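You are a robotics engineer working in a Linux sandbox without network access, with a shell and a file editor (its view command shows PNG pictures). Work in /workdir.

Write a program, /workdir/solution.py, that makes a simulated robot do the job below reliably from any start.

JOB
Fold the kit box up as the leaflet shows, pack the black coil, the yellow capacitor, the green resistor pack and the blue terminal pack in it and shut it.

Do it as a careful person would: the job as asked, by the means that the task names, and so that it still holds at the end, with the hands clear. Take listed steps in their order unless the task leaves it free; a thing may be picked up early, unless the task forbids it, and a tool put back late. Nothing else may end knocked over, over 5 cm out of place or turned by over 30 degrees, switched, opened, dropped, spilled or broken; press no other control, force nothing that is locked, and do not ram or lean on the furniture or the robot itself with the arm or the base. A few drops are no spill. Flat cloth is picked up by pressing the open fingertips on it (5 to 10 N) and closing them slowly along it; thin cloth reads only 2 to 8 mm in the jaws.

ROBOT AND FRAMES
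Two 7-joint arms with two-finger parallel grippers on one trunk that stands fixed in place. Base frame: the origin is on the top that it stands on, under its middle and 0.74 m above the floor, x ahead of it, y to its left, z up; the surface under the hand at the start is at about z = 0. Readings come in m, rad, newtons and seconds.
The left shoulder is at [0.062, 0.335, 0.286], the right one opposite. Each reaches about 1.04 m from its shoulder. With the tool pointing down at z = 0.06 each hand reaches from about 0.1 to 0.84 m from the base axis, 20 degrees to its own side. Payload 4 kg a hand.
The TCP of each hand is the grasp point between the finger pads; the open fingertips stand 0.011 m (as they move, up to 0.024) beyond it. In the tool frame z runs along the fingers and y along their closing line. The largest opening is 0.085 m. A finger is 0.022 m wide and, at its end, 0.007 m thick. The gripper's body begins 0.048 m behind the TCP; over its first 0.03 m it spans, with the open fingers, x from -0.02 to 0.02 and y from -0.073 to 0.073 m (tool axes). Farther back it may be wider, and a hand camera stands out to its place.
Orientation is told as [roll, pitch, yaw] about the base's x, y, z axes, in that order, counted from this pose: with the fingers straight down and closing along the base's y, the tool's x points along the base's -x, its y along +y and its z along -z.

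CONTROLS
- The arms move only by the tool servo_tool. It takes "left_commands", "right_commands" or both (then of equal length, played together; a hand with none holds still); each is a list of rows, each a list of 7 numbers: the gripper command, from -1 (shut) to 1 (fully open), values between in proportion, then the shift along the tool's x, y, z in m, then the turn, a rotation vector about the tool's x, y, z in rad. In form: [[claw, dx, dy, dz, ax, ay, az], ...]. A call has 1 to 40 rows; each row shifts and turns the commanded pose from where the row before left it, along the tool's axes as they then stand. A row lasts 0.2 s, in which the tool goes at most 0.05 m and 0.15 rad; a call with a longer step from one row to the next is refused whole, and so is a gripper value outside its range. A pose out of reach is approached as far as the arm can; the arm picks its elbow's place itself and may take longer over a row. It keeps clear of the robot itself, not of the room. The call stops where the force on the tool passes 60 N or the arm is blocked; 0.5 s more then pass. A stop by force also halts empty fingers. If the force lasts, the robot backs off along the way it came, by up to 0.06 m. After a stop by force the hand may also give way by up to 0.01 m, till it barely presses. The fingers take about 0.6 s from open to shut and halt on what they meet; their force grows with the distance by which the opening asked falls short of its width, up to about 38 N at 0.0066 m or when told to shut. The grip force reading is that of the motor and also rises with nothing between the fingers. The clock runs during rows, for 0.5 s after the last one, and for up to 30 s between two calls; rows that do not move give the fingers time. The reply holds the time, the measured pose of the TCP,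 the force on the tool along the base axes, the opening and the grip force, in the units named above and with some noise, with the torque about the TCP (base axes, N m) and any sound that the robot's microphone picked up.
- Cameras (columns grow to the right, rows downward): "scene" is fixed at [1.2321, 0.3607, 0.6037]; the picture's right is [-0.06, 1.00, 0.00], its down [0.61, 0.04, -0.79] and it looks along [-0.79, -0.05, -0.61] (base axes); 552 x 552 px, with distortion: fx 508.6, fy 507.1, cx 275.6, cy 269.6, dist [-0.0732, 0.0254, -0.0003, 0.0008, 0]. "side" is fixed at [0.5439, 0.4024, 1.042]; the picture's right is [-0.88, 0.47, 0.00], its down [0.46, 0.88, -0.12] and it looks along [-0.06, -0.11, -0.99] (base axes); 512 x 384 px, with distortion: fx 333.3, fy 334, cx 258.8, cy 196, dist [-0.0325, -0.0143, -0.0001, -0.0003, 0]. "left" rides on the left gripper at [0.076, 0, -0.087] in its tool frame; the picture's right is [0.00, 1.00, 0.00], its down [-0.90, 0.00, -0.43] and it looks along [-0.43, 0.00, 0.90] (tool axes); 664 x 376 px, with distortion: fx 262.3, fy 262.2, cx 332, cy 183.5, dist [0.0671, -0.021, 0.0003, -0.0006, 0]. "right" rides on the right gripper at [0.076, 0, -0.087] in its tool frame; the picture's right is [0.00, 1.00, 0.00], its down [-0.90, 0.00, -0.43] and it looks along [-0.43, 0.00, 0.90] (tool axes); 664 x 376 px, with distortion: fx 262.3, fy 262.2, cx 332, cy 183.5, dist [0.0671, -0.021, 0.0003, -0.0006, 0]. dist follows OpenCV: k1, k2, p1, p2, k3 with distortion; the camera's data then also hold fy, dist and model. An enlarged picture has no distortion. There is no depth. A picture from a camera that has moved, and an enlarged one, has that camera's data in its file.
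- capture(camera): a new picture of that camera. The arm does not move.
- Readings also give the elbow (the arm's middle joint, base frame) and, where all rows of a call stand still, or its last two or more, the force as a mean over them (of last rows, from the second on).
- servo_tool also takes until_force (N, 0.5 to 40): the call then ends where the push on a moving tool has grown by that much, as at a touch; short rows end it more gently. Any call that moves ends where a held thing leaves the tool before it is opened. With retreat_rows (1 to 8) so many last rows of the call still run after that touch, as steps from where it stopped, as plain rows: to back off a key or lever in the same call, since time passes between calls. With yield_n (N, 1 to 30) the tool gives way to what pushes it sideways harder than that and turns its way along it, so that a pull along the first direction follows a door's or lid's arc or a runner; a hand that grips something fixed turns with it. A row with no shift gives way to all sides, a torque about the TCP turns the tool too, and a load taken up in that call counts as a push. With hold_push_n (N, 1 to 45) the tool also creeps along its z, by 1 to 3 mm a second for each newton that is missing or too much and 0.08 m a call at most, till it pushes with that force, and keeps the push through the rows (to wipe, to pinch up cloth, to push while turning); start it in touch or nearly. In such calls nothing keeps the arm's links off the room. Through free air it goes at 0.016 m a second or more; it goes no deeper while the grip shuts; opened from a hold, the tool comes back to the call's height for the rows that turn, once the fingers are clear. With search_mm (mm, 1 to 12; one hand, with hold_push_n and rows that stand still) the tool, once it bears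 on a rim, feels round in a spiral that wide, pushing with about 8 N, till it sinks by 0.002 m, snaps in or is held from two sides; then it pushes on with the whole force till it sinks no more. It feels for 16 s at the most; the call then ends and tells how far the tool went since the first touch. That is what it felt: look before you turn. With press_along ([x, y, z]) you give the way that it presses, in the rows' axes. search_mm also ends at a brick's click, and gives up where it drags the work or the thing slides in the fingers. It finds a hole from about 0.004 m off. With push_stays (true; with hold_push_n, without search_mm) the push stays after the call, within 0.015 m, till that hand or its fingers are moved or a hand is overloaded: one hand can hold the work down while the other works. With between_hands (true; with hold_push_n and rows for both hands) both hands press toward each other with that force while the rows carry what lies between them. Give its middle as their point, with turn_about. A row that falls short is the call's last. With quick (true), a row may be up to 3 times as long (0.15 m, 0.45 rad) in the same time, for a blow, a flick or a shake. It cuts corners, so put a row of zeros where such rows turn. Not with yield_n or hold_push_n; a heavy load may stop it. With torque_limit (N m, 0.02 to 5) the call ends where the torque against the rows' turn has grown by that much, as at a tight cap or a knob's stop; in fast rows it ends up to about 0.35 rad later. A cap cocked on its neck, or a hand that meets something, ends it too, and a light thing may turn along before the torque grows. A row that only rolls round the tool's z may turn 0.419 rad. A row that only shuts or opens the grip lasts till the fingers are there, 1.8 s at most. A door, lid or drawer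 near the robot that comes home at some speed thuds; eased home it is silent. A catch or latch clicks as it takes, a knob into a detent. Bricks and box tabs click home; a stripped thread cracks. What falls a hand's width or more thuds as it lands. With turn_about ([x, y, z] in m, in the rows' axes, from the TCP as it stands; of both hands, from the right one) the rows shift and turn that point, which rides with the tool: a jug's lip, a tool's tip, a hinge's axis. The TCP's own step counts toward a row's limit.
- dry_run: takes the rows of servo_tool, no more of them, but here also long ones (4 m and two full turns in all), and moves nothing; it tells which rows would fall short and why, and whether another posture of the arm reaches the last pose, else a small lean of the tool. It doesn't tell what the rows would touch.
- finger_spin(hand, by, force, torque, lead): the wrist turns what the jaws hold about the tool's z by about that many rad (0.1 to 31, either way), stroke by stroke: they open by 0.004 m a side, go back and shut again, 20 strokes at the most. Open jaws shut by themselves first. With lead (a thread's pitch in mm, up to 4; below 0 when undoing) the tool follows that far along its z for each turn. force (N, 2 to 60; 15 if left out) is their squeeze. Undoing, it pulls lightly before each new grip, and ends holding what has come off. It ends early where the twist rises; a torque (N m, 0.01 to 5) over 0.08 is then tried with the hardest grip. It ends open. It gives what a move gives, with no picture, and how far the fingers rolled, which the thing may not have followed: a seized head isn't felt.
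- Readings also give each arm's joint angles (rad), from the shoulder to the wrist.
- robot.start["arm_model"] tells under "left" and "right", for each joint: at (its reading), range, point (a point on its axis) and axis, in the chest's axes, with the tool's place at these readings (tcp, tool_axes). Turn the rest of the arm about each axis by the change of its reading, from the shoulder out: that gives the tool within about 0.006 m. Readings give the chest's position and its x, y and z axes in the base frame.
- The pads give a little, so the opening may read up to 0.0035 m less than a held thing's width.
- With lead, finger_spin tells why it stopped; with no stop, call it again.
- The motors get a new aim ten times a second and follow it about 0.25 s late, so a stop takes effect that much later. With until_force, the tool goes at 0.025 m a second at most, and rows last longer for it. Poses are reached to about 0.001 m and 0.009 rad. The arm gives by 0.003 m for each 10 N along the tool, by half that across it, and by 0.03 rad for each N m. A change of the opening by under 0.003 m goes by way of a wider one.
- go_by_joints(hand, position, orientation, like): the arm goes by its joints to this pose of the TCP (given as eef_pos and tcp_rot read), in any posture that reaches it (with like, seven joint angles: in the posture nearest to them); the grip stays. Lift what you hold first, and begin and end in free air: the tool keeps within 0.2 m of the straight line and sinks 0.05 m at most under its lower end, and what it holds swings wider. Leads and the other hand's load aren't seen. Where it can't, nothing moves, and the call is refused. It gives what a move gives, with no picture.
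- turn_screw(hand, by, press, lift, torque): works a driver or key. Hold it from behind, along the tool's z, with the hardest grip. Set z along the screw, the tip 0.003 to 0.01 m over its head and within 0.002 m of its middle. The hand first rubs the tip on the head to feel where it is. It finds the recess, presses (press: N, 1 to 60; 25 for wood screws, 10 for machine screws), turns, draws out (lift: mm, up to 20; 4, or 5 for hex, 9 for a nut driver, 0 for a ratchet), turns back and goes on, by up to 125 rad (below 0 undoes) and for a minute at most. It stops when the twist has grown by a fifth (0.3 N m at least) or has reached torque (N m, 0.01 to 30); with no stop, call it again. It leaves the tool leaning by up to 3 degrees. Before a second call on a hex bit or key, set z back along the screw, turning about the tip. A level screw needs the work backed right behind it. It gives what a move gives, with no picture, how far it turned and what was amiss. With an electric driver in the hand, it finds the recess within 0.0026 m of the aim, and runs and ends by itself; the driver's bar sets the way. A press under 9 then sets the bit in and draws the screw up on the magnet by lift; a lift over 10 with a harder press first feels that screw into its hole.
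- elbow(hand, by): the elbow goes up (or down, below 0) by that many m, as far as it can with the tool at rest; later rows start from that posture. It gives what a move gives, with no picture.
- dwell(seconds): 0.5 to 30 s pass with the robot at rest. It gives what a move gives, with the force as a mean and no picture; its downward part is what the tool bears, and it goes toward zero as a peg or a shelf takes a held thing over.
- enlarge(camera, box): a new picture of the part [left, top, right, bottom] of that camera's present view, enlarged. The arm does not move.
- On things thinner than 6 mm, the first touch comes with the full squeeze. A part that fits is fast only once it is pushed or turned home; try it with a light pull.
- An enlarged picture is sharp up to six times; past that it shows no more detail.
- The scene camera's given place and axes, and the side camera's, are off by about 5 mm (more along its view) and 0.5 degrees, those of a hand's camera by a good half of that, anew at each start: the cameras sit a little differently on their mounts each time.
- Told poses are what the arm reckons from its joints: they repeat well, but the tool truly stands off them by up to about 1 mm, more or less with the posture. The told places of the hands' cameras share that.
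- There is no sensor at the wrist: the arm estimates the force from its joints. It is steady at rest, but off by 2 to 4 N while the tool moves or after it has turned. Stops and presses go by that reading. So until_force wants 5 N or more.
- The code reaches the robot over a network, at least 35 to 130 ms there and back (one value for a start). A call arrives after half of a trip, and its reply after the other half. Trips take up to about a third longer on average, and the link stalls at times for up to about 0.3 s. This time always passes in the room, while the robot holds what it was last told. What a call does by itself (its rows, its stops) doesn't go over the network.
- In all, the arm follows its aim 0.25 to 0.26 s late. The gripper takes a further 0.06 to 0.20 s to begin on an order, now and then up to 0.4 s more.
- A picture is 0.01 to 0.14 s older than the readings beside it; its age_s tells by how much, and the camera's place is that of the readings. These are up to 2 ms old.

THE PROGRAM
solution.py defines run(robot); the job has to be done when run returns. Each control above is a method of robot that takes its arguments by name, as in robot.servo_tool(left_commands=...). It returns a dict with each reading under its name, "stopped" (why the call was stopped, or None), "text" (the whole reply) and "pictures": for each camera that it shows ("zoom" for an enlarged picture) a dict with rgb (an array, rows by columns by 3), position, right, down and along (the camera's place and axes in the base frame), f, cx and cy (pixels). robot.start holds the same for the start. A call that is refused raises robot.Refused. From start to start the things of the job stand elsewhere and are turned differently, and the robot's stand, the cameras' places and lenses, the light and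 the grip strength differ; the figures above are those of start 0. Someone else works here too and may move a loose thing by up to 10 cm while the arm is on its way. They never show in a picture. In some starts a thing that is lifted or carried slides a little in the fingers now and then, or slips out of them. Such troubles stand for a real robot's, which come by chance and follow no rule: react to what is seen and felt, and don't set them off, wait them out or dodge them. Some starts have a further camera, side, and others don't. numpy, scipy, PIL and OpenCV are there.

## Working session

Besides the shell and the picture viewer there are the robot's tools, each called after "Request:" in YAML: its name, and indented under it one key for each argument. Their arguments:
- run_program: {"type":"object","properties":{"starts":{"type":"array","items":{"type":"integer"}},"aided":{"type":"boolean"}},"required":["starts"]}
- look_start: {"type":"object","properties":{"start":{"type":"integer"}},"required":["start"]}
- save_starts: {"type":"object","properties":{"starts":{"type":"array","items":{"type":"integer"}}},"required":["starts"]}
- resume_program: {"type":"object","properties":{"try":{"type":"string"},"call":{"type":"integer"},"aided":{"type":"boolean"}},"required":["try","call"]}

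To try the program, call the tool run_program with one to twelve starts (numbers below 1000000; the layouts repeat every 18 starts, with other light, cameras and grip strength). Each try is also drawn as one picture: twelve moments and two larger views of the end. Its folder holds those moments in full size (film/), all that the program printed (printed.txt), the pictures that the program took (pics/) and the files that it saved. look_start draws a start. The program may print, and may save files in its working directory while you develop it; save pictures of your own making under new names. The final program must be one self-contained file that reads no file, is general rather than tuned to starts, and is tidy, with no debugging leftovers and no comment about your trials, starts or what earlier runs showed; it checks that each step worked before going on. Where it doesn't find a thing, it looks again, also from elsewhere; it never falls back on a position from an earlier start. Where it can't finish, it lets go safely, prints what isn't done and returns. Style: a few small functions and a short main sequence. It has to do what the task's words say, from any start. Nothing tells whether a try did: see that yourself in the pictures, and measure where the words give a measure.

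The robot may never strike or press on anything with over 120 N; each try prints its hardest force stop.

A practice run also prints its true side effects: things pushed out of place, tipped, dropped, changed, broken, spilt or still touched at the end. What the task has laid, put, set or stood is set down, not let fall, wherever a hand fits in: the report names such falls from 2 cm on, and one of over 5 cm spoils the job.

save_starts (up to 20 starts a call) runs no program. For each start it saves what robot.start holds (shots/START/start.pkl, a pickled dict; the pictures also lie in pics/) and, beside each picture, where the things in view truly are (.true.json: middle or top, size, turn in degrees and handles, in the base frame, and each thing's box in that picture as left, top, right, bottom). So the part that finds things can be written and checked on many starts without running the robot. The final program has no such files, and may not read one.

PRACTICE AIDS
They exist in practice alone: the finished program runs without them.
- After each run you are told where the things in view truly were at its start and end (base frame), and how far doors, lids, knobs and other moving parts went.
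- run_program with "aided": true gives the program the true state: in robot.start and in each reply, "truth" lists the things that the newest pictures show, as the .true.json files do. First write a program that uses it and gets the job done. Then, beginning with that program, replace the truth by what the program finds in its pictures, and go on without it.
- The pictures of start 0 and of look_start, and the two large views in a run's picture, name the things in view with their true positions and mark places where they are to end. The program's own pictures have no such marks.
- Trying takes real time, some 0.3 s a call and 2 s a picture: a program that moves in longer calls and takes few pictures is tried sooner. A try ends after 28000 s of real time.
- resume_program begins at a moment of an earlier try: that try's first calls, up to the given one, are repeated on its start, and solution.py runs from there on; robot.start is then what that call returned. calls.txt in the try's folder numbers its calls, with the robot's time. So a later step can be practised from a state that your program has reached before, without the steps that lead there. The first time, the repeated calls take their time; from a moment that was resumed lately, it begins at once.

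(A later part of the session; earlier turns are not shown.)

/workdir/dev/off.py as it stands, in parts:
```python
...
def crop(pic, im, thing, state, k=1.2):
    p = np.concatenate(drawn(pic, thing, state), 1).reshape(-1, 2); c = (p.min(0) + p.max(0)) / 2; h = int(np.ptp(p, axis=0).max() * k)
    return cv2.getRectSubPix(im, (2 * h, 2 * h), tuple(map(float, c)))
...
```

View /workdir/tmp/a.png

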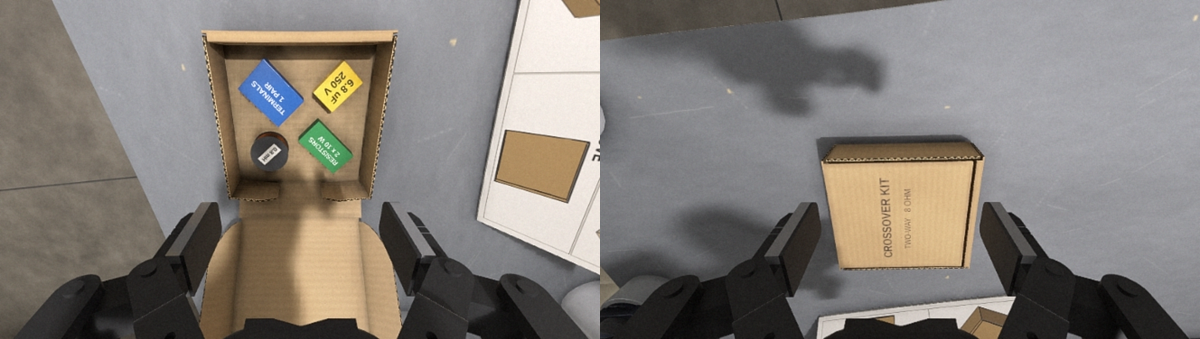

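View /workdir/runs/070_start1015/film.png

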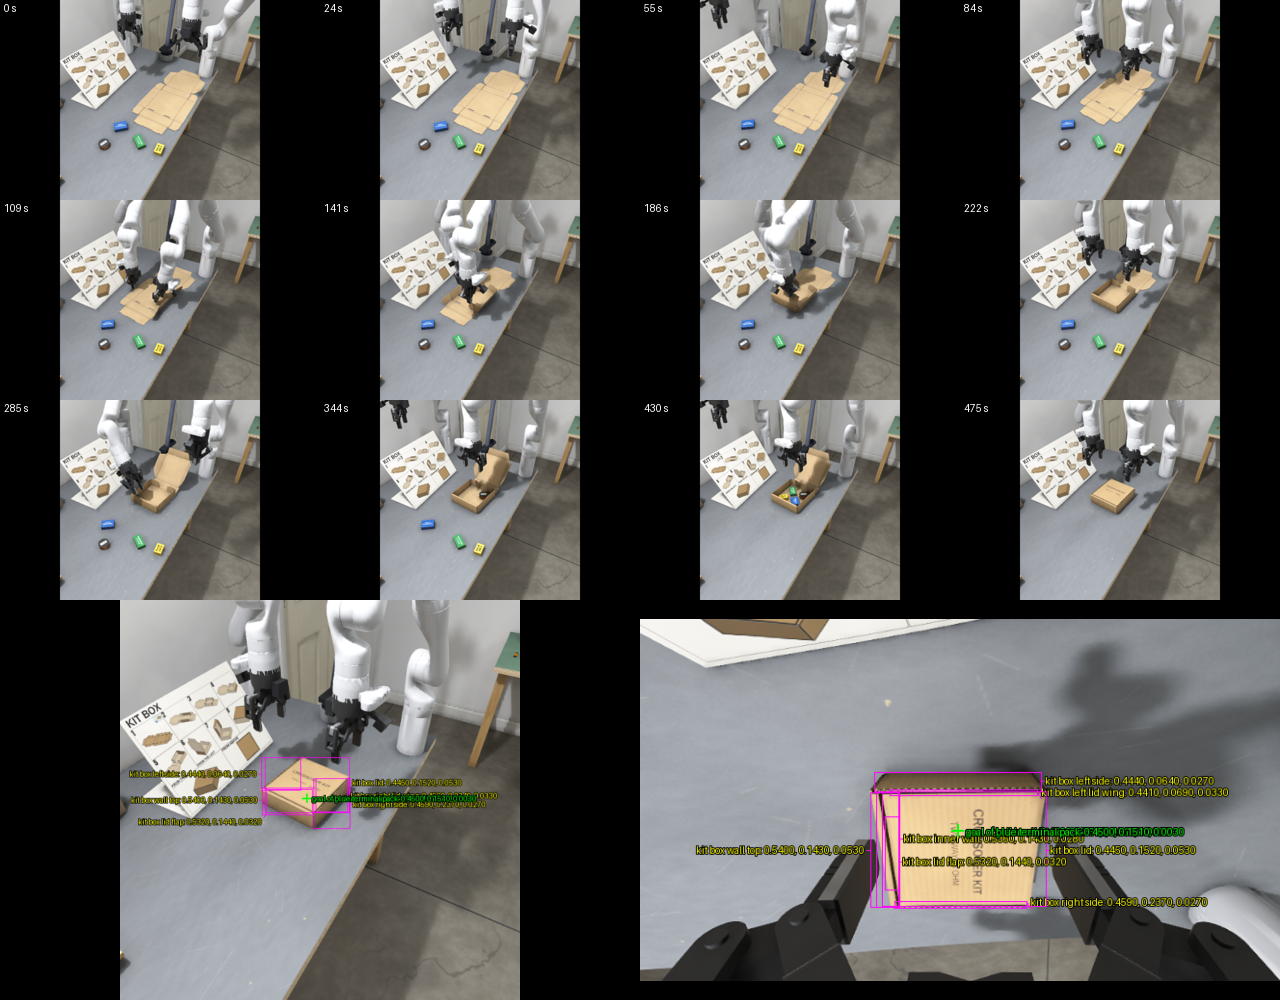

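Request:
run_program:
  starts: [1008,1011,1017,1018,1021,1022,1023,1024,1025]

```text
start 1008: the program ran to its end; ended at 470 s after 276 calls; force stops 0; side effects: none; picture: runs/071_start1008/film.png
truly, at the start (base frame, m): kit box middle [0.441, 0.256, 0.002], turned 79.0 degrees; black coil middle [0.754, 0.173, 0.011], turned 13.0 degrees; kit box inside top [0.439, 0.256, 0.003], turned 79.0 degrees; yellow capacitor middle [0.563, 0.056, 0.011], turned 18.0 degrees; green resistor pack middle [0.832, 0.217, 0.009], turned -118.0 degrees; blue terminal pack middle [0.732, 0.311, 0.011], turned -125.0 degrees; leaflet middle [0.285, -0.081, 0.133], turned 171.0 degrees; kit box right side middle [0.461, 0.366, 0.002], turned to -0.0 degrees (shut 90.0, open 0.0); kit box right front ear middle [0.577, 0.344, 0.002], turned to -0.0 degrees (shut 90.0, open 0.0); kit box right back ear middle [0.346, 0.387, 0.002], turned to 0.0 degrees (shut 90.0, open 0.0); kit box left side middle [0.42, 0.146, 0.002], turned to 0.0 degrees (shut 90.0, open 0.0); kit box left back ear middle [0.305, 0.167, 0.002], turned to 0.0 degrees (shut 90.0, open 0.0); kit box front wall middle [0.556, 0.234, 0.002], turned to -0.0 degrees (shut 90.0, open 0.0); kit box wall top middle [0.584, 0.229, 0.002], turned to -0.0 degrees (shut 90.0, open 0.0); kit box left front ear middle [0.536, 0.124, 0.002], turned to -0.0 degrees (shut 90.0, open 0.0); kit box inner wall middle [0.612, 0.224, 0.002], turned to 0.0 degrees (shut 90.0, open 0.0)
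truly, at the end (base frame, m): kit box middle [0.476, 0.209, 0.002], turned 86.0 degrees; black coil middle [0.438, 0.251, 0.014], turned -21.0 degrees; kit box inside top [0.475, 0.209, 0.003], turned 86.0 degrees; yellow capacitor middle [0.513, 0.163, 0.014], turned -50.0 degrees; green resistor pack middle [0.437, 0.179, 0.012], turned -49.0 degrees; blue terminal pack middle [0.513, 0.242, 0.014], turned -139.0 degrees; kit box right lid wing middle [0.479, 0.292, 0.033], turned to 87.8 degrees (shut 90.0, open 0.0); kit box left lid wing middle [0.467, 0.127, 0.033], turned to 87.8 degrees (shut 90.0, open 0.0); kit box right side middle [0.483, 0.296, 0.027], turned to 89.2 degrees (shut 90.0, open 0.0); kit box left side middle [0.47, 0.123, 0.027], turned to 89.2 degrees (shut 90.0, open 0.0); kit box lid middle [0.47, 0.21, 0.053], turned to 91.6 degrees (shut 90.0, open 0.0); kit box left back ear middle [0.384, 0.157, 0.027], turned to 89.5 degrees (shut 90.0, open 0.0); kit box right back ear middle [0.392, 0.274, 0.027], turned to 89.5 degrees (shut 90.0, open 0.0); kit box right front ear middle [0.569, 0.26, 0.027], turned to 89.6 degrees (shut 90.0, open 0.0); kit box left front ear middle [0.561, 0.145, 0.027], turned to 89.6 degrees (shut 90.0, open 0.0); kit box wall top middle [0.565, 0.203, 0.053], turned to 82.2 degrees (shut 90.0, open 0.0)
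truly, parts that move: kit box right side turns from 90 (shut) to 0 (open) degrees: -0 at the start, -0 to 90.9 on the way, 89.2 at the end; kit box right front ear turns from 90 (shut) to 0 (open) degrees: -0 at the start, -9.8 to 113.3 on the way, 89.6 at the end; kit box right back ear turns from 90 (shut) to 0 (open) degrees: 0 at the start, -9.8 to 90.1 on the way, 89.5 at the end; kit box left side turns from 90 (shut) to 0 (open) degrees: 0 at the start, 0 to 90.3 on the way, 89.2 at the end; kit box left back ear turns from 90 (shut) to 0 (open) degrees: 0 at the start, -10.1 to 90 on the way, 89.5 at the end; kit box front wall turns from 90 (shut) to 0 (open) degrees: -0 at the start, -0 to 91.2 on the way, 89.5 at the end; kit box wall top turns from 90 (shut) to 0 (open) degrees: -0 at the start, -0 to 96.8 on the way, 82.2 at the end; kit box left front ear turns from 90 (shut) to 0 (open) degrees: -0 at the start, -10.1 to 109.8 on the way, 89.6 at the end

start 1011: the program ran to its end; ended at 470 s after 261 calls; force stops 0; side effects: none; picture: runs/071_start1011/film.png
truly, at the start (base frame, m): kit box middle [0.424, 0.256, 0.002], turned 94.0 degrees; black coil middle [0.76, 0.326, 0.011], turned 74.0 degrees; kit box inside top [0.423, 0.256, 0.003], turned 94.0 degrees; yellow capacitor middle [0.835, 0.236, 0.011], turned 94.0 degrees; green resistor pack middle [0.581, 0.018, 0.009], turned 162.0 degrees; blue terminal pack middle [0.763, 0.163, 0.011], turned 13.0 degrees; leaflet middle [0.367, -0.173, 0.133], turned -165.0 degrees; kit box right front ear middle [0.533, 0.376, 0.002], turned to -0.0 degrees (shut 90.0, open 0.0); kit box right side middle [0.416, 0.368, 0.002], turned to 0.0 degrees (shut 90.0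, open 0.0); kit box front wall middle [0.541, 0.265, 0.002], turned to -0.0 degrees (shut 90.0, open 0.0); kit box left side middle [0.433, 0.144, 0.002], turned to 0.0 degrees (shut 90.0, open 0.0); kit box wall top middle [0.57, 0.267, 0.002], turned to -0.0 degrees (shut 90.0, open 0.0); kit box inner wall middle [0.598, 0.269, 0.002], turned to 0.0 degrees (shut 90.0, open 0.0); kit box left front ear middle [0.55, 0.153, 0.002], turned to -0.0 degrees (shut 90.0, open 0.0); kit box left back ear middle [0.316, 0.135, 0.002], turned to 0.0 degrees (shut 90.0, open 0.0); kit box right back ear middle [0.299, 0.359, 0.002], turned to 0.0 degrees (shut 90.0, open 0.0)
truly, at the end (base frame, m): kit box middle [0.452, 0.177, 0.002], turned 88.0 degrees; black coil middle [0.413, 0.216, 0.014], turned 21.0 degrees; kit box inside top [0.45, 0.177, 0.003], turned 88.0 degrees; yellow capacitor middle [0.49, 0.132, 0.014], turned 44.0 degrees; green resistor pack middle [0.416, 0.144, 0.012], turned -137.0 degrees; blue terminal pack middle [0.488, 0.211, 0.014], turned 44.0 degrees; kit box right lid wing middle [0.452, 0.26, 0.032], turned to 87.8 degrees (shut 90.0, open 0.0); kit box left lid wing middle [0.445, 0.094, 0.032], turned to 87.8 degrees (shut 90.0, open 0.0); kit box right side middle [0.455, 0.264, 0.027], turned to 89.3 degrees (shut 90.0, open 0.0); kit box left side middle [0.448, 0.09, 0.027], turned to 89.3 degrees (shut 90.0, open 0.0); kit box lid middle [0.445, 0.177, 0.052], turned to 92.4 degrees (shut 90.0, open 0.0); kit box left back ear middle [0.361, 0.122, 0.027], turned to 89.5 degrees (shut 90.0, open 0.0); kit box right front ear middle [0.542, 0.231, 0.027], turned to 89.6 degrees (shut 90.0, open 0.0); kit box right back ear middle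 [0.366, 0.239, 0.027], turned to 89.5 degrees (shut 90.0, open 0.0); kit box wall top middle [0.54, 0.173, 0.053], turned to 81.0 degrees (shut 90.0, open 0.0); kit box left front ear middle [0.538, 0.116, 0.027], turned to 89.6 degrees (shut 90.0, open 0.0)
truly, parts that move: kit box right front ear turns from 90 (shut) to 0 (open) degrees: -0 at the start, -11.1 to 113.8 on the way, 89.6 at the end; kit box right side turns from 90 (shut) to 0 (open) degrees: 0 at the start, 0 to 91.3 on the way, 89.3 at the end; kit box front wall turns from 90 (shut) to 0 (open) degrees: -0 at the start, -0 to 91.2 on the way, 89.5 at the end; kit box left side turns from 90 (shut) to 0 (open) degrees: 0 at the start, 0 to 90.5 on the way, 89.3 at the end; kit box wall top turns from 90 (shut) to 0 (open) degrees: -0 at the start, -0 to 97.2 on the way, 81 at the end; kit box inner wall turns from 90 (shut) to 0 (open) degrees: 0 at the start, 0 to 109.6 on the way, 98.1 at the end; kit box left front ear turns from 90 (shut) to 0 (open) degrees: -0 at the start, -11 to 109.5 on the way, 89.6 at the end; kit box left back ear turns from 90 (shut) to 0 (open) degrees: 0 at the start, -11 to 90 on the way, 89.5 at the end

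start 1017: the program ran to its end; ended at 485 s after 275 calls; force stops 0; side effects: none; picture: runs/071_start1017/film.png
truly, at the start (base frame, m): kit box middle [0.309, 0.172, 0.002], turned 78.0 degrees; black coil middle [0.683, 0.205, 0.011], turned 141.0 degrees; kit box inside top [0.307, 0.172, 0.003], turned 78.0 degrees; yellow capacitor middle [0.596, 0.213, 0.011], turned 49.0 degrees; green resistor pack middle [0.788, 0.245, 0.009], turned 19.0 degrees; blue terminal pack middle [0.797, 0.158, 0.011], turned 137.0 degrees; leaflet middle [0.403, -0.103, 0.133], turned 179.0 degrees; kit box right front ear middle [0.447, 0.257, 0.002], turned to -0.0 degrees (shut 90.0, open 0.0); kit box right side middle [0.332, 0.281, 0.002], turned to 0.0 degrees (shut 90.0, open 0.0); kit box left front ear middle [0.401, 0.038, 0.002], turned to -0.0 degrees (shut 90.0, open 0.0); kit box left side middle [0.286, 0.062, 0.002], turned to 0.0 degrees (shut 90.0, open 0.0); kit box front wall middle [0.424, 0.147, 0.002], turned to -0.0 degrees (shut 90.0, open 0.0); kit box wall top middle [0.452, 0.141, 0.002], turned to -0.0 degrees (shut 90.0, open 0.0); kit box inner wall middle [0.48, 0.135, 0.002], turned to 0.0 degrees (shut 90.0, open 0.0); kit box right back ear middle [0.218, 0.305, 0.002], turned to 0.0 degrees (shut 90.0, open 0.0); kit box left back ear middle [0.172, 0.086, 0.002], turned to 0.0 degrees (shut 90.0, open 0.0)
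truly, at the end (base frame, m): kit box middle [0.464, 0.201, 0.002], turned 92.0 degrees; black coil middle [0.424, 0.238, 0.014], turned 92.0 degrees; kit box inside top [0.463, 0.201, 0.003], turned 92.0 degrees; yellow capacitor middle [0.507, 0.16, 0.014], turned -43.0 degrees; green resistor pack middle [0.433, 0.167, 0.012], turned 47.0 degrees; blue terminal pack middle [0.498, 0.235, 0.014], turned -133.0 degrees; kit box right lid wing middle [0.459, 0.283, 0.033], turned to 87.8 degrees (shut 90.0, open 0.0); kit box left lid wing middle [0.464, 0.118, 0.033], turned to 87.8 degrees (shut 90.0, open 0.0); kit box right side middle [0.462, 0.288, 0.027], turned to 89.2 degrees (shut 90.0, open 0.0); kit box left side middle [0.467, 0.114, 0.027], turned to 89.2 degrees (shut 90.0, open 0.0); kit box lid middle [0.458, 0.201, 0.053], turned to 91.5 degrees (shut 90.0, open 0.0); kit box left back ear middle [0.378, 0.14, 0.027], turned to 90.4 degrees (shut 90.0, open 0.0); kit box right back ear middle [0.375, 0.256, 0.027], turned to 90.4 degrees (shut 90.0, open 0.0); kit box right front ear middle [0.551, 0.261, 0.027], turned to 89.6 degrees (shut 90.0, open 0.0); kit box left front ear middle [0.554, 0.146, 0.027], turned to 89.6 degrees (shut 90.0, open 0.0); kit box wall top middle [0.553, 0.203, 0.053], turned to 84.2 degrees (shut 90.0, open 0.0)
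truly, parts that move: kit box right front ear turns from 90 (shut) to 0 (open) degrees: -0 at the start, -11 to 112.9 on the way, 89.6 at the end; kit box right side turns from 90 (shut) to 0 (open) degrees: 0 at the start, 0 to 90.3 on the way, 89.2 at the end; kit box left front ear turns from 90 (shut) to 0 (open) degrees: -0 at the start, -9.5 to 105.3 on the way, 89.6 at the end; kit box left side turns from 90 (shut) to 0 (open) degrees: 0 at the start, 0 to 90.1 on the way, 89.2 at the end; kit box front wall turns from 90 (shut) to 0 (open) degrees: -0 at the start, -0 to 91.1 on the way, 89.5 at the end; kit box wall top turns from 90 (shut) to 0 (open) degrees: -0 at the start, -0 to 97 on the way, 84.2 at the end; kit box inner wall turns from 90 (shut) to 0 (open) degrees: 0 at the start, 0 to 109.3 on the way, 95 at the end; kit box right back ear turns from 90 (shut) to 0 (open) degrees: 0 at the start, -10.9 to 90.4 on the way, 90.4 at the end

start 1018: the program ran to its end; ended at 561 s after 332 calls; force stops 0; side effects: none; picture: runs/071_start1018/film.png
truly, at the start (base frame, m): kit box middle [0.361, 0.112, 0.002], turned -72.0 degrees; black coil middle [0.572, 0.338, 0.011], turned 161.0 degrees; kit box inside top [0.362, 0.112, 0.003], turned -72.0 degrees; yellow capacitor middle [0.795, 0.232, 0.011], turned -164.0 degrees; green resistor pack middle [0.812, 0.023, 0.009], turned 164.0 degrees; blue terminal pack middle [0.712, 0.323, 0.011], turned 0.0 degrees; kit box right side middle [0.395, 0.005, 0.002], turned to 0.0 degrees (shut 90.0, open 0.0); leaflet middle [0.419, -0.223, 0.133], turned 173.0 degrees; kit box right front ear middle [0.284, -0.031, 0.002], turned to -0.0 degrees (shut 90.0, open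 0.0); kit box right back ear middle [0.506, 0.042, 0.002], turned to 0.0 degrees (shut 90.0, open 0.0); kit box front wall middle [0.249, 0.075, 0.002], turned to -0.0 degrees (shut 90.0, open 0.0); kit box wall top middle [0.222, 0.066, 0.002], turned to -0.0 degrees (shut 90.0, open 0.0); kit box left back ear middle [0.437, 0.254, 0.002], turned to 0.0 degrees (shut 90.0, open 0.0); kit box back wall middle [0.472, 0.148, 0.002], turned to -0.0 degrees (shut 90.0, open 0.0); kit box inner wall middle [0.195, 0.058, 0.002], turned to 0.0 degrees (shut 90.0, open 0.0); kit box left lid wing middle [0.55, 0.281, 0.002], turned to 0.0 degrees (shut 90.0, open 0.0)
truly, at the end (base frame, m): kit box middle [0.464, 0.165, 0.002], turned 86.0 degrees; black coil middle [0.428, 0.208, 0.014], turned 117.0 degrees; kit box inside top [0.463, 0.165, 0.003], turned 86.0 degrees; yellow capacitor middle [0.502, 0.123, 0.014], turned 131.0 degrees; green resistor pack middle [0.43, 0.136, 0.012], turned -139.0 degrees; blue terminal pack middle [0.503, 0.199, 0.014], turned 41.0 degrees; kit box right lid wing middle [0.466, 0.248, 0.032], turned to 87.8 degrees (shut 90.0, open 0.0); kit box left lid wing middle [0.455, 0.083, 0.032], turned to 87.8 degrees (shut 90.0, open 0.0); kit box right side middle [0.47, 0.252, 0.027], turned to 89.3 degrees (shut 90.0, open 0.0); kit box left side middle [0.459, 0.078, 0.027], turned to 89.3 degrees (shut 90.0, open 0.0); kit box lid middle [0.458, 0.166, 0.052], turned to 92.1 degrees (shut 90.0, open 0.0); kit box right back ear middle [0.38, 0.229, 0.027], turned to 90.4 degrees (shut 90.0, open 0.0); kit box right front ear middle [0.556, 0.217, 0.027], turned to 89.6 degrees (shut 90.0, open 0.0); kit box left front ear middle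 [0.549, 0.102, 0.027], turned to 89.6 degrees (shut 90.0, open 0.0); kit box wall top middle [0.553, 0.159, 0.053], turned to 81.6 degrees (shut 90.0, open 0.0); kit box lid flap middle [0.544, 0.16, 0.031], turned to 87.7 degrees (shut 90.0, open 0.0)
truly, parts that move: kit box right side turns from 90 (shut) to 0 (open) degrees: 0 at the start, -0.1 to 90.6 on the way, 89.3 at the end; kit box right front ear turns from 90 (shut) to 0 (open) degrees: -0 at the start, -11.4 to 111.3 on the way, 89.6 at the end; kit box right back ear turns from 90 (shut) to 0 (open) degrees: 0 at the start, -11.4 to 90.4 on the way, 90.4 at the end; kit box front wall turns from 90 (shut) to 0 (open) degrees: -0 at the start, -0 to 91.2 on the way, 89.5 at the end; kit box wall top turns from 90 (shut) to 0 (open) degrees: -0 at the start, -0 to 96.9 on the way, 81.6 at the end; kit box left back ear turns from 90 (shut) to 0 (open) degrees: 0 at the start, -11.6 to 90.4 on the way, 90.4 at the end; kit box back wall turns from 90 (shut) to 0 (open) degrees: -0 at the start, -6.9 to 90.5 on the way, 88.1 at the end; kit box inner wall turns from 90 (shut) to 0 (open) degrees: 0 at the start, 0 to 109.3 on the way, 97.5 at the end

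start 1021: the program ran to its end; ended at 445 s after 260 calls; force stops 0; side effects: none; picture: runs/071_start1021/film.png
truly, at the start (base frame, m): kit box middle [0.428, 0.177, 0.002], turned 86.0 degrees; black coil middle [0.666, 0.323, 0.011], turned -84.0 degrees; kit box inside top [0.426, 0.177, 0.003], turned 86.0 degrees; yellow capacitor middle [0.771, 0.206, 0.011], turned -178.0 degrees; green resistor pack middle [0.731, 0.107, 0.009], turned -41.0 degrees; blue terminal pack middle [0.886, 0.166, 0.011], turned 166.0 degrees; leaflet middle [0.405, -0.159, 0.133], turned 173.0 degrees; kit box left side middle [0.419, 0.065, 0.002], turned to 0.0 degrees (shut 90.0, open 0.0); kit box left back ear middle [0.303, 0.074, 0.002], turned to 0.0 degrees (shut 90.0, open 0.0); kit box left front ear middle [0.536, 0.056, 0.002], turned to -0.0 degrees (shut 90.0, open 0.0); kit box right side middle [0.437, 0.289, 0.002], turned to 0.0 degrees (shut 90.0, open 0.0); kit box right front ear middle [0.554, 0.28, 0.002], turned to -0.0 degrees (shut 90.0, open 0.0); kit box back wall middle [0.311, 0.186, 0.002], turned to -0.0 degrees (shut 90.0, open 0.0); kit box left lid wing middle [0.188, 0.093, 0.002], turned to 0.0 degrees (shut 90.0, open 0.0); kit box right back ear middle [0.32, 0.298, 0.002], turned to 0.0 degrees (shut 90.0, open 0.0); kit box front wall middle [0.545, 0.168, 0.002], turned to -0.0 degrees (shut 90.0, open 0.0)
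truly, at the end (base frame, m): kit box middle [0.447, 0.168, 0.002], turned 87.0 degrees; black coil middle [0.409, 0.209, 0.014], turned -126.0 degrees; kit box inside top [0.445, 0.168, 0.003], turned 87.0 degrees; yellow capacitor middle [0.485, 0.125, 0.014], turned 132.0 degrees; green resistor pack middle [0.411, 0.136, 0.012], turned 42.0 degrees; blue terminal pack middle [0.484, 0.201, 0.014], turned -138.0 degrees; kit box right lid wing middle [0.447, 0.251, 0.032], turned to 87.8 degrees (shut 90.0, open 0.0); kit box left lid wing middle [0.439, 0.085, 0.032], turned to 87.8 degrees (shut 90.0, open 0.0); kit box right side middle [0.451, 0.255, 0.027], turned to 89.2 degrees (shut 90.0, open 0.0); kit box left side middle [0.442, 0.081, 0.027], turned to 89.2 degrees (shut 90.0, open 0.0); kit box lid middle [0.44, 0.168, 0.052], turned to 92.1 degrees (shut 90.0, open 0.0); kit box left back ear middle [0.356, 0.114, 0.027], turned to 90.2 degrees (shut 90.0, open 0.0); kit box right back ear middle [0.362, 0.23, 0.027], turned to 90.2 degrees (shut 90.0, open 0.0); kit box right front ear middle [0.538, 0.221, 0.027], turned to 89.6 degrees (shut 90.0, open 0.0); kit box left front ear middle [0.532, 0.106, 0.027], turned to 89.6 degrees (shut 90.0, open 0.0); kit box wall top middle [0.535, 0.163, 0.053], turned to 82.5 degrees (shut 90.0, open 0.0)
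truly, parts that move: kit box left side turns from 90 (shut) to 0 (open) degrees: 0 at the start, 0 to 90.6 on the way, 89.2 at the end; kit box left back ear turns from 90 (shut) to 0 (open) degrees: 0 at the start, -10.9 to 90.2 on the way, 90.2 at the end; kit box left front ear turns from 90 (shut) to 0 (open) degrees: -0 at the start, -10.9 to 109.7 on the way, 89.6 at the end; kit box right side turns from 90 (shut) to 0 (open) degrees: 0 at the start, 0 to 90.4 on the way, 89.2 at the end; kit box right front ear turns from 90 (shut) to 0 (open) degrees: -0 at the start, -10.7 to 112.2 on the way, 89.6 at the end; kit box back wall turns from 90 (shut) to 0 (open) degrees: -0 at the start, -7.4 to 90.5 on the way, 87.9 at the end; kit box left lid wing turns from 90 (shut) to 0 (open) degrees: 0 at the start, 0 to 102 on the way, 87.8 at the end; kit box right back ear turns from 90 (shut) to 0 (open) degrees: 0 at the start, -10.7 to 90.2 on the way, 90.2 at the end

start 1022: the program ran to its end; ended at 626 s after 387 calls; force stops 0; side effects: none; picture: runs/071_start1022/film.png
truly, at the start (base frame, m): kit box middle [0.225, 0.102, 0.002], turned -4.0 degrees; black coil middle [0.195, -0.278, 0.011], turned 140.0 degrees; kit box inside top [0.225, 0.104, 0.003], turned -4.0 degrees; yellow capacitor middle [0.032, -0.225, 0.011], turned -175.0 degrees; green resistor pack middle [0.287, -0.277, 0.009], turned -53.0 degrees; blue terminal pack middle [0.049, -0.144, 0.011], turned -24.0 degrees; kit box right front ear middle [0.329, -0.023, 0.002], turned to -0.0 degrees (shut 90.0, open 0.0); kit box right side middle [0.337, 0.094, 0.002], turned to 0.0 degrees (shut 90.0, open 0.0)
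truly, at the end (base frame, m): kit box middle [0.314, 0.017, 0.002], turned 56.0 degrees; black coil middle [0.304, 0.073, 0.014], turned 41.0 degrees; kit box inside top [0.312, 0.018, 0.003], turned 56.0 degrees; yellow capacitor middle [0.325, -0.037, 0.014], turned 101.0 degrees; green resistor pack middle [0.269, 0.009, 0.012], turned 10.0 degrees; blue terminal pack middle [0.362, 0.025, 0.014], turned 11.0 degrees; kit box right lid wing middle [0.359, 0.087, 0.032], turned to 87.8 degrees (shut 90.0, open 0.0); kit box wall top middle [0.387, -0.032, 0.053], turned to 81.8 degrees (shut 90.0, open 0.0); kit box left front ear middle [0.355, -0.08, 0.027], turned to 89.6 degrees (shut 90.0, open 0.0); kit box right side middle [0.363, 0.089, 0.027], turned to 89.2 degrees (shut 90.0, open 0.0); kit box left lid wing middle [0.266, -0.05, 0.032], turned to 87.8 degrees (shut 90.0, open 0.0); kit box left side middle [0.265, -0.054, 0.027], turned to 89.2 degrees (shut 90.0, open 0.0); kit box lid middle [0.31, 0.02, 0.052], turned to 90.4 degrees (shut 90.0, open 0.0); kit box right back ear middle [0.273, 0.115, 0.027], turned to 89.6 degrees (shut 90.0, open 0.0); kit box lid flap middle [0.381, -0.028, 0.03], turned to 89.8 degrees (shut 90.0, open 0.0); kit box inner wall middle [0.384, -0.03, 0.028], turned to 97.3 degrees (shut 90.0, open 0.0)
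truly, parts that move: kit box right front ear turns from 90 (shut) to 0 (open) degrees: -0 at the start, -12.5 to 112.5 on the way, 89.6 at the end; kit box right side turns from 90 (shut) to 0 (open) degrees: 0 at the start, -0.2 to 90.3 on the way, 89.2 at the end; kit box right lid wing turns from 90 (shut) to 0 (open) degrees: 0 at the start, -0.2 to 113.5 on the way, 87.8 at the end; kit box right back ear turns from 90 (shut) to 0 (open) degrees: 0 at the start, -12.5 to 90.1 on the way, 89.6 at the end; kit box lid turns from 90 (shut) to 0 (open) degrees: 0 at the start, -0.1 to 90.4 on the way, 90.4 at the end; kit box back wall turns from 90 (shut) to 0 (open) degrees: -0 at the start, -6.6 to 90.5 on the way, 89.9 at the end; kit box lid flap turns from 90 (shut) to 0 (open) degrees: 0 at the start, -1.3 to 122.6 on the way, 89.8 at the end; kit box front wall turns from 90 (shut) to 0 (open) degrees: -0 at the start, -0 to 91.2 on the way, 89.5 at the end

start 1023: the program ran to its end; ended at 473 s after 278 calls; force stops 0; side effects: none; picture: runs/071_start1023/film.png
truly, at the start (base frame, m): kit box middle [0.463, 0.136, 0.002], turned 111.0 degrees; black coil middle [0.857, 0.16, 0.011], turned -135.0 degrees; kit box inside top [0.461, 0.136, 0.003], turned 111.0 degrees; yellow capacitor middle [0.732, 0.119, 0.011], turned 72.0 degrees; green resistor pack middle [0.829, 0.3, 0.009], turned 130.0 degrees; blue terminal pack middle [0.773, 0.207, 0.011], turned -76.0 degrees; leaflet middle [0.487, -0.188, 0.133], turned -176.0 degrees; kit box right front ear middle [0.533, 0.283, 0.002], turned to -0.0 degrees (shut 90.0, open 0.0); kit box left back ear middle [0.393, -0.01, 0.002], turned to 0.0 degrees (shut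 90.0, open 0.0); kit box right side middle [0.423, 0.241, 0.002], turned to 0.0 degrees (shut 90.0, open 0.0); kit box left side middle [0.503, 0.031, 0.002], turned to 0.0 degrees (shut 90.0, open 0.0); kit box left lid wing middle [0.281, -0.041, 0.002], turned to 0.0 degrees (shut 90.0, open 0.0); kit box front wall middle [0.573, 0.178, 0.002], turned to -0.0 degrees (shut 90.0, open 0.0); kit box wall top middle [0.6, 0.188, 0.002], turned to -0.0 degrees (shut 90.0, open 0.0); kit box inner wall middle [0.626, 0.198, 0.002], turned to 0.0 degrees (shut 90.0, open 0.0); kit box back wall middle [0.353, 0.095, 0.002], turned to -0.0 degrees (shut 90.0, open 0.0)
truly, at the end (base frame, m): kit box middle [0.454, 0.163, 0.002], turned 89.0 degrees; black coil middle [0.416, 0.204, 0.014], turned -165.0 degrees; kit box inside top [0.453, 0.163, 0.003], turned 89.0 degrees; yellow capacitor middle [0.493, 0.124, 0.014], turned -46.0 degrees; green resistor pack middle [0.419, 0.131, 0.012], turned -137.0 degrees; blue terminal pack middle [0.489, 0.198, 0.014], turned 44.0 degrees; kit box right lid wing middle [0.453, 0.246, 0.032], turned to 87.8 degrees (shut 90.0, open 0.0); kit box left lid wing middle [0.449, 0.08, 0.032], turned to 87.8 degrees (shut 90.0, open 0.0); kit box right side middle [0.456, 0.25, 0.027], turned to 89.3 degrees (shut 90.0, open 0.0); kit box left side middle [0.453, 0.076, 0.027], turned to 89.3 degrees (shut 90.0, open 0.0); kit box lid middle [0.448, 0.163, 0.052], turned to 92.0 degrees (shut 90.0, open 0.0); kit box right back ear middle [0.367, 0.223, 0.027], turned to 90.3 degrees (shut 90.0, open 0.0); kit box left back ear middle [0.365, 0.106, 0.027], turned to 90.3 degrees (shut 90.0, open 0.0); kit box right front ear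 middle [0.544, 0.219, 0.027], turned to 89.6 degrees (shut 90.0, open 0.0); kit box left front ear middle [0.542, 0.104, 0.027], turned to 89.6 degrees (shut 90.0, open 0.0); kit box wall top middle [0.543, 0.161, 0.053], turned to 81.4 degrees (shut 90.0, open 0.0)
truly, parts that move: kit box right front ear turns from 90 (shut) to 0 (open) degrees: -0 at the start, -11.5 to 110.2 on the way, 89.6 at the end; kit box left back ear turns from 90 (shut) to 0 (open) degrees: 0 at the start, -10.9 to 90.3 on the way, 90.3 at the end; kit box right side turns from 90 (shut) to 0 (open) degrees: 0 at the start, 0 to 90.5 on the way, 89.3 at the end; kit box left side turns from 90 (shut) to 0 (open) degrees: 0 at the start, 0 to 90.3 on the way, 89.3 at the end; kit box left lid wing turns from 90 (shut) to 0 (open) degrees: 0 at the start, 0 to 108.5 on the way, 87.8 at the end; kit box front wall turns from 90 (shut) to 0 (open) degrees: -0 at the start, -0 to 91.2 on the way, 89.5 at the end; kit box wall top turns from 90 (shut) to 0 (open) degrees: -0 at the start, -0 to 96.6 on the way, 81.4 at the end; kit box inner wall turns from 90 (shut) to 0 (open) degrees: 0 at the start, 0 to 107.9 on the way, 97.7 at the end

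start 1024: the program ran to its end; ended at 453 s after 259 calls; force stops 0; side effects: none; picture: runs/071_start1024/film.png
truly, at the start (base frame, m): kit box middle [0.447, 0.194, 0.002], turned 76.0 degrees; black coil middle [0.731, 0.055, 0.011], turned 102.0 degrees; kit box inside top [0.446, 0.195, 0.003], turned 76.0 degrees; yellow capacitor middle [0.883, 0.121, 0.011], turned -98.0 degrees; green resistor pack middle [0.825, 0.307, 0.009], turned -178.0 degrees; blue terminal pack middle [0.794, 0.195, 0.011], turned 120.0 degrees; leaflet middle [0.445, -0.163, 0.133], turned 176.0 degrees; kit box right side middle [0.475, 0.303, 0.002], turned to 0.0 degrees (shut 90.0, open 0.0); kit box right back ear middle [0.361, 0.331, 0.002], turned to 0.0 degrees (shut 90.0, open 0.0); kit box right front ear middle [0.588, 0.274, 0.002], turned to -0.0 degrees (shut 90.0, open 0.0); kit box back wall middle [0.333, 0.223, 0.002], turned to -0.0 degrees (shut 90.0, open 0.0); kit box left front ear middle [0.534, 0.057, 0.002], turned to -0.0 degrees (shut 90.0, open 0.0); kit box front wall middle [0.561, 0.166, 0.002], turned to -0.0 degrees (shut 90.0, open 0.0); kit box wall top middle [0.589, 0.159, 0.002], turned to -0.0 degrees (shut 90.0, open 0.0); kit box right lid wing middle [0.246, 0.35, 0.002], turned to 0.0 degrees (shut 90.0, open 0.0); kit box left side middle [0.42, 0.085, 0.002], turned to 0.0 degrees (shut 90.0, open 0.0)
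truly, at the end (base frame, m): kit box middle [0.462, 0.169, 0.002], turned 86.0 degrees; black coil middle [0.424, 0.209, 0.014], turned 69.0 degrees; kit box inside top [0.46, 0.169, 0.003], turned 86.0 degrees; yellow capacitor middle [0.497, 0.126, 0.014], turned 130.0 degrees; green resistor pack middle [0.424, 0.139, 0.012], turned -139.0 degrees; blue terminal pack middle [0.499, 0.202, 0.014], turned -139.0 degrees; kit box right lid wing middle [0.465, 0.251, 0.033], turned to 87.8 degrees (shut 90.0, open 0.0); kit box left lid wing middle [0.453, 0.086, 0.033], turned to 87.8 degrees (shut 90.0, open 0.0); kit box right side middle [0.468, 0.255, 0.027], turned to 89.2 degrees (shut 90.0, open 0.0); kit box left side middle [0.455, 0.082, 0.027], turned to 89.2 degrees (shut 90.0, open 0.0); kit box lid middle [0.456, 0.169, 0.053], turned to 91.5 degrees (shut 90.0, open 0.0); kit box right back ear middle [0.378, 0.233, 0.027], turned to 89.7 degrees (shut 90.0, open 0.0); kit box left back ear middle [0.369, 0.117, 0.027], turned to 89.7 degrees (shut 90.0, open 0.0); kit box right front ear middle [0.554, 0.219, 0.027], turned to 89.6 degrees (shut 90.0, open 0.0); kit box left front ear middle [0.546, 0.105, 0.027], turned to 89.6 degrees (shut 90.0, open 0.0); kit box wall top middle [0.55, 0.162, 0.053], turned to 81.9 degrees (shut 90.0, open 0.0)
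truly, parts that move: kit box right side turns from 90 (shut) to 0 (open) degrees: 0 at the start, 0 to 90.7 on the way, 89.2 at the end; kit box right back ear turns from 90 (shut) to 0 (open) degrees: 0 at the start, -11.3 to 90 on the way, 89.7 at the end; kit box right front ear turns from 90 (shut) to 0 (open) degrees: -0 at the start, -11.4 to 112.3 on the way, 89.6 at the end; kit box back wall turns from 90 (shut) to 0 (open) degrees: -0 at the start, -7 to 90.5 on the way, 88.4 at the end; kit box left front ear turns from 90 (shut) to 0 (open) degrees: -0 at the start, -10.6 to 108.1 on the way, 89.6 at the end; kit box front wall turns from 90 (shut) to 0 (open) degrees: -0 at the start, -0 to 91.2 on the way, 89.5 at the end; kit box wall top turns from 90 (shut) to 0 (open) degrees: -0 at the start, -0 to 96.7 on the way, 81.9 at the end; kit box right lid wing turns from 90 (shut) to 0 (open) degrees: 0 at the start, -0.1 to 112.9 on the way, 87.8 at the end

start 1025: the program ran to its end; ended at 527 s after 293 calls; force stops 0; side effects: none; picture: runs/071_start1025/film.png
truly, at the start (base frame, m): kit box middle [0.5, 0.187, 0.002], turned 58.0 degrees; black coil middle [0.738, 0.192, 0.011], turned -125.0 degrees; kit box inside top [0.499, 0.188, 0.003], turned 58.0 degrees; yellow capacitor middle [0.818, 0.229, 0.011], turned -68.0 degrees; green resistor pack middle [0.761, 0.088, 0.009], turned -79.0 degrees; blue terminal pack middle [0.835, 0.062, 0.011], turned 114.0 degrees; leaflet middle [0.34, -0.135, 0.133], turned -164.0 degrees; kit box right back ear middle [0.459, 0.343, 0.002], turned to 0.0 degrees (shut 90.0, open 0.0); kit box left front ear middle [0.542, 0.03, 0.002], turned to -0.0 degrees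 (shut 90.0, open 0.0); kit box right lid wing middle [0.355, 0.395, 0.002], turned to 0.0 degrees (shut 90.0, open 0.0); kit box back wall middle [0.4, 0.248, 0.002], turned to -0.0 degrees (shut 90.0, open 0.0); kit box lid middle [0.305, 0.306, 0.002], turned to 0.0 degrees (shut 90.0, open 0.0); kit box left side middle [0.442, 0.091, 0.002], turned to 0.0 degrees (shut 90.0, open 0.0); kit box right side middle [0.559, 0.282, 0.002], turned to 0.0 degrees (shut 90.0, open 0.0); kit box lid flap middle [0.213, 0.363, 0.002], turned to 0.0 degrees (shut 90.0, open 0.0); kit box left lid wing middle [0.249, 0.221, 0.002], turned to 0.0 degrees (shut 90.0, open 0.0)
truly, at the end (base frame, m): kit box middle [0.483, 0.207, 0.002], turned 88.0 degrees; black coil middle [0.443, 0.249, 0.014], turned -167.0 degrees; yellow capacitor middle [0.521, 0.167, 0.014], turned -136.0 degrees; green resistor pack middle [0.45, 0.176, 0.012], turned 42.0 degrees; blue terminal pack middle [0.52, 0.241, 0.014], turned -138.0 degrees; kit box right lid wing middle [0.482, 0.29, 0.033], turned to 87.8 degrees (shut 90.0, open 0.0); kit box left lid wing middle [0.477, 0.124, 0.033], turned to 87.8 degrees (shut 90.0, open 0.0); kit box right side middle [0.486, 0.294, 0.027], turned to 89.2 degrees (shut 90.0, open 0.0); kit box left side middle [0.48, 0.12, 0.027], turned to 89.2 degrees (shut 90.0, open 0.0); kit box lid middle [0.476, 0.207, 0.053], turned to 92.0 degrees (shut 90.0, open 0.0); kit box right back ear middle [0.397, 0.268, 0.027], turned to 90.0 degrees (shut 90.0, open 0.0); kit box left back ear middle [0.393, 0.152, 0.027], turned to 90.0 degrees (shut 90.0, open 0.0); kit box right front ear middle [0.573, 0.262, 0.027], turned to 89.6 degrees (shut 90.0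, open 0.0); kit box left front ear middle [0.57, 0.147, 0.027], turned to 89.6 degrees (shut 90.0, open 0.0); kit box wall top middle [0.572, 0.204, 0.053], turned to 81.2 degrees (shut 90.0, open 0.0); kit box lid flap middle [0.563, 0.204, 0.032], turned to 87.7 degrees (shut 90.0, open 0.0)
truly, parts that move: kit box right back ear turns from 90 (shut) to 0 (open) degrees: 0 at the start, -10.6 to 90.1 on the way, 90 at the end; kit box left front ear turns from 90 (shut) to 0 (open) degrees: -0 at the start, -10.2 to 106.8 on the way, 89.6 at the end; kit box right lid wing turns from 90 (shut) to 0 (open) degrees: 0 at the start, 0 to 112.7 on the way, 87.8 at the end; kit box back wall turns from 90 (shut) to 0 (open) degrees: -0 at the start, -6.5 to 90.5 on the way, 87.7 at the end; kit box lid turns from 90 (shut) to 0 (open) degrees: 0 at the start, -0.1 to 92 on the way, 92 at the end; kit box left side turns from 90 (shut) to 0 (open) degrees: 0 at the start, 0 to 90.2 on the way, 89.2 at the end; kit box right side turns from 90 (shut) to 0 (open) degrees: 0 at the start, 0 to 90.7 on the way, 89.2 at the end; kit box lid flap turns from 90 (shut) to 0 (open) degrees: 0 at the start, -1.3 to 116.7 on the way, 87.7 at the end
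```

```bash
cd /workdir; head -5 runs/071_start1025/calls.txt | cut -c1-200; for d in runs/07[01]_*; do echo -n "${d#runs/}: "; grep -i "held thing\|thud\|blocked\|reach\|refus" $d/calls.txt | cut -c1-75 | tr '\n' '|'; echo; done; grep -n -A3 "^\[158\]" runs/067_start414/log.txt | cut -c1-200; cmp solution.py runs/071_start1025/solution.py && echo same
python3 - <<'E'
import glob
from PIL import Image
im=Image.new('RGB',(6*240,6*170))
for i,d in enumerate(sorted(glob.glob('/workdir/runs/07[01]_*'),key=lambda s:s[-4:])):
    f=sorted(glob.glob(d+'/pics/*left.png'))[-2:]
    im.paste(Image.open(f[0]).crop((190,25,472,225)).resize((240,170)),(i%3*480,i//3*170))
    im.paste(Image.open(f[1]).crop((190,115,472,315)).resize((240,170)),(i%3*480+240,i//3*170))
im.save('/workdir/tmp/a.png')
E
```

```text
1 0.1 s capture
2 3.1 s servo_tool
3 4.7 s servo_tool
4 11.7 s go_by_joints
5 20.0 s go_by_joints
070_start1009: 
070_start1010: 
070_start1012: 
070_start1013: 
070_start1014: 
070_start1015: 
070_start1016: 
070_start1019: 
070_start1020: 
071_start1008: 
071_start1011: 
071_start1017: 
071_start1018: 
071_start1021: 
071_start1022: 
071_start1023: 
071_start1024: 
071_start1025: 
149:[158] 270s tip_tray:3 L60 F0,-2,-1 R10 F2,-1,-1 | box(467,210,2 y-4 t0)
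150-[159] 273s tip_tray:5 L60 F-4,-2,-1 R10 F-0,-0,-2 | box(467,211,40 y-4 t24)
151-[162]    see box [73 43 30; 77 40 50] err 2.5 -1.2 0.0 ls 92/89 rfe 87/90 rbe 78/84 
152-[163] 277s crease_back:8 L3 F-4,-1,0 R10 F1,-1,-1 | back=-6
same
```

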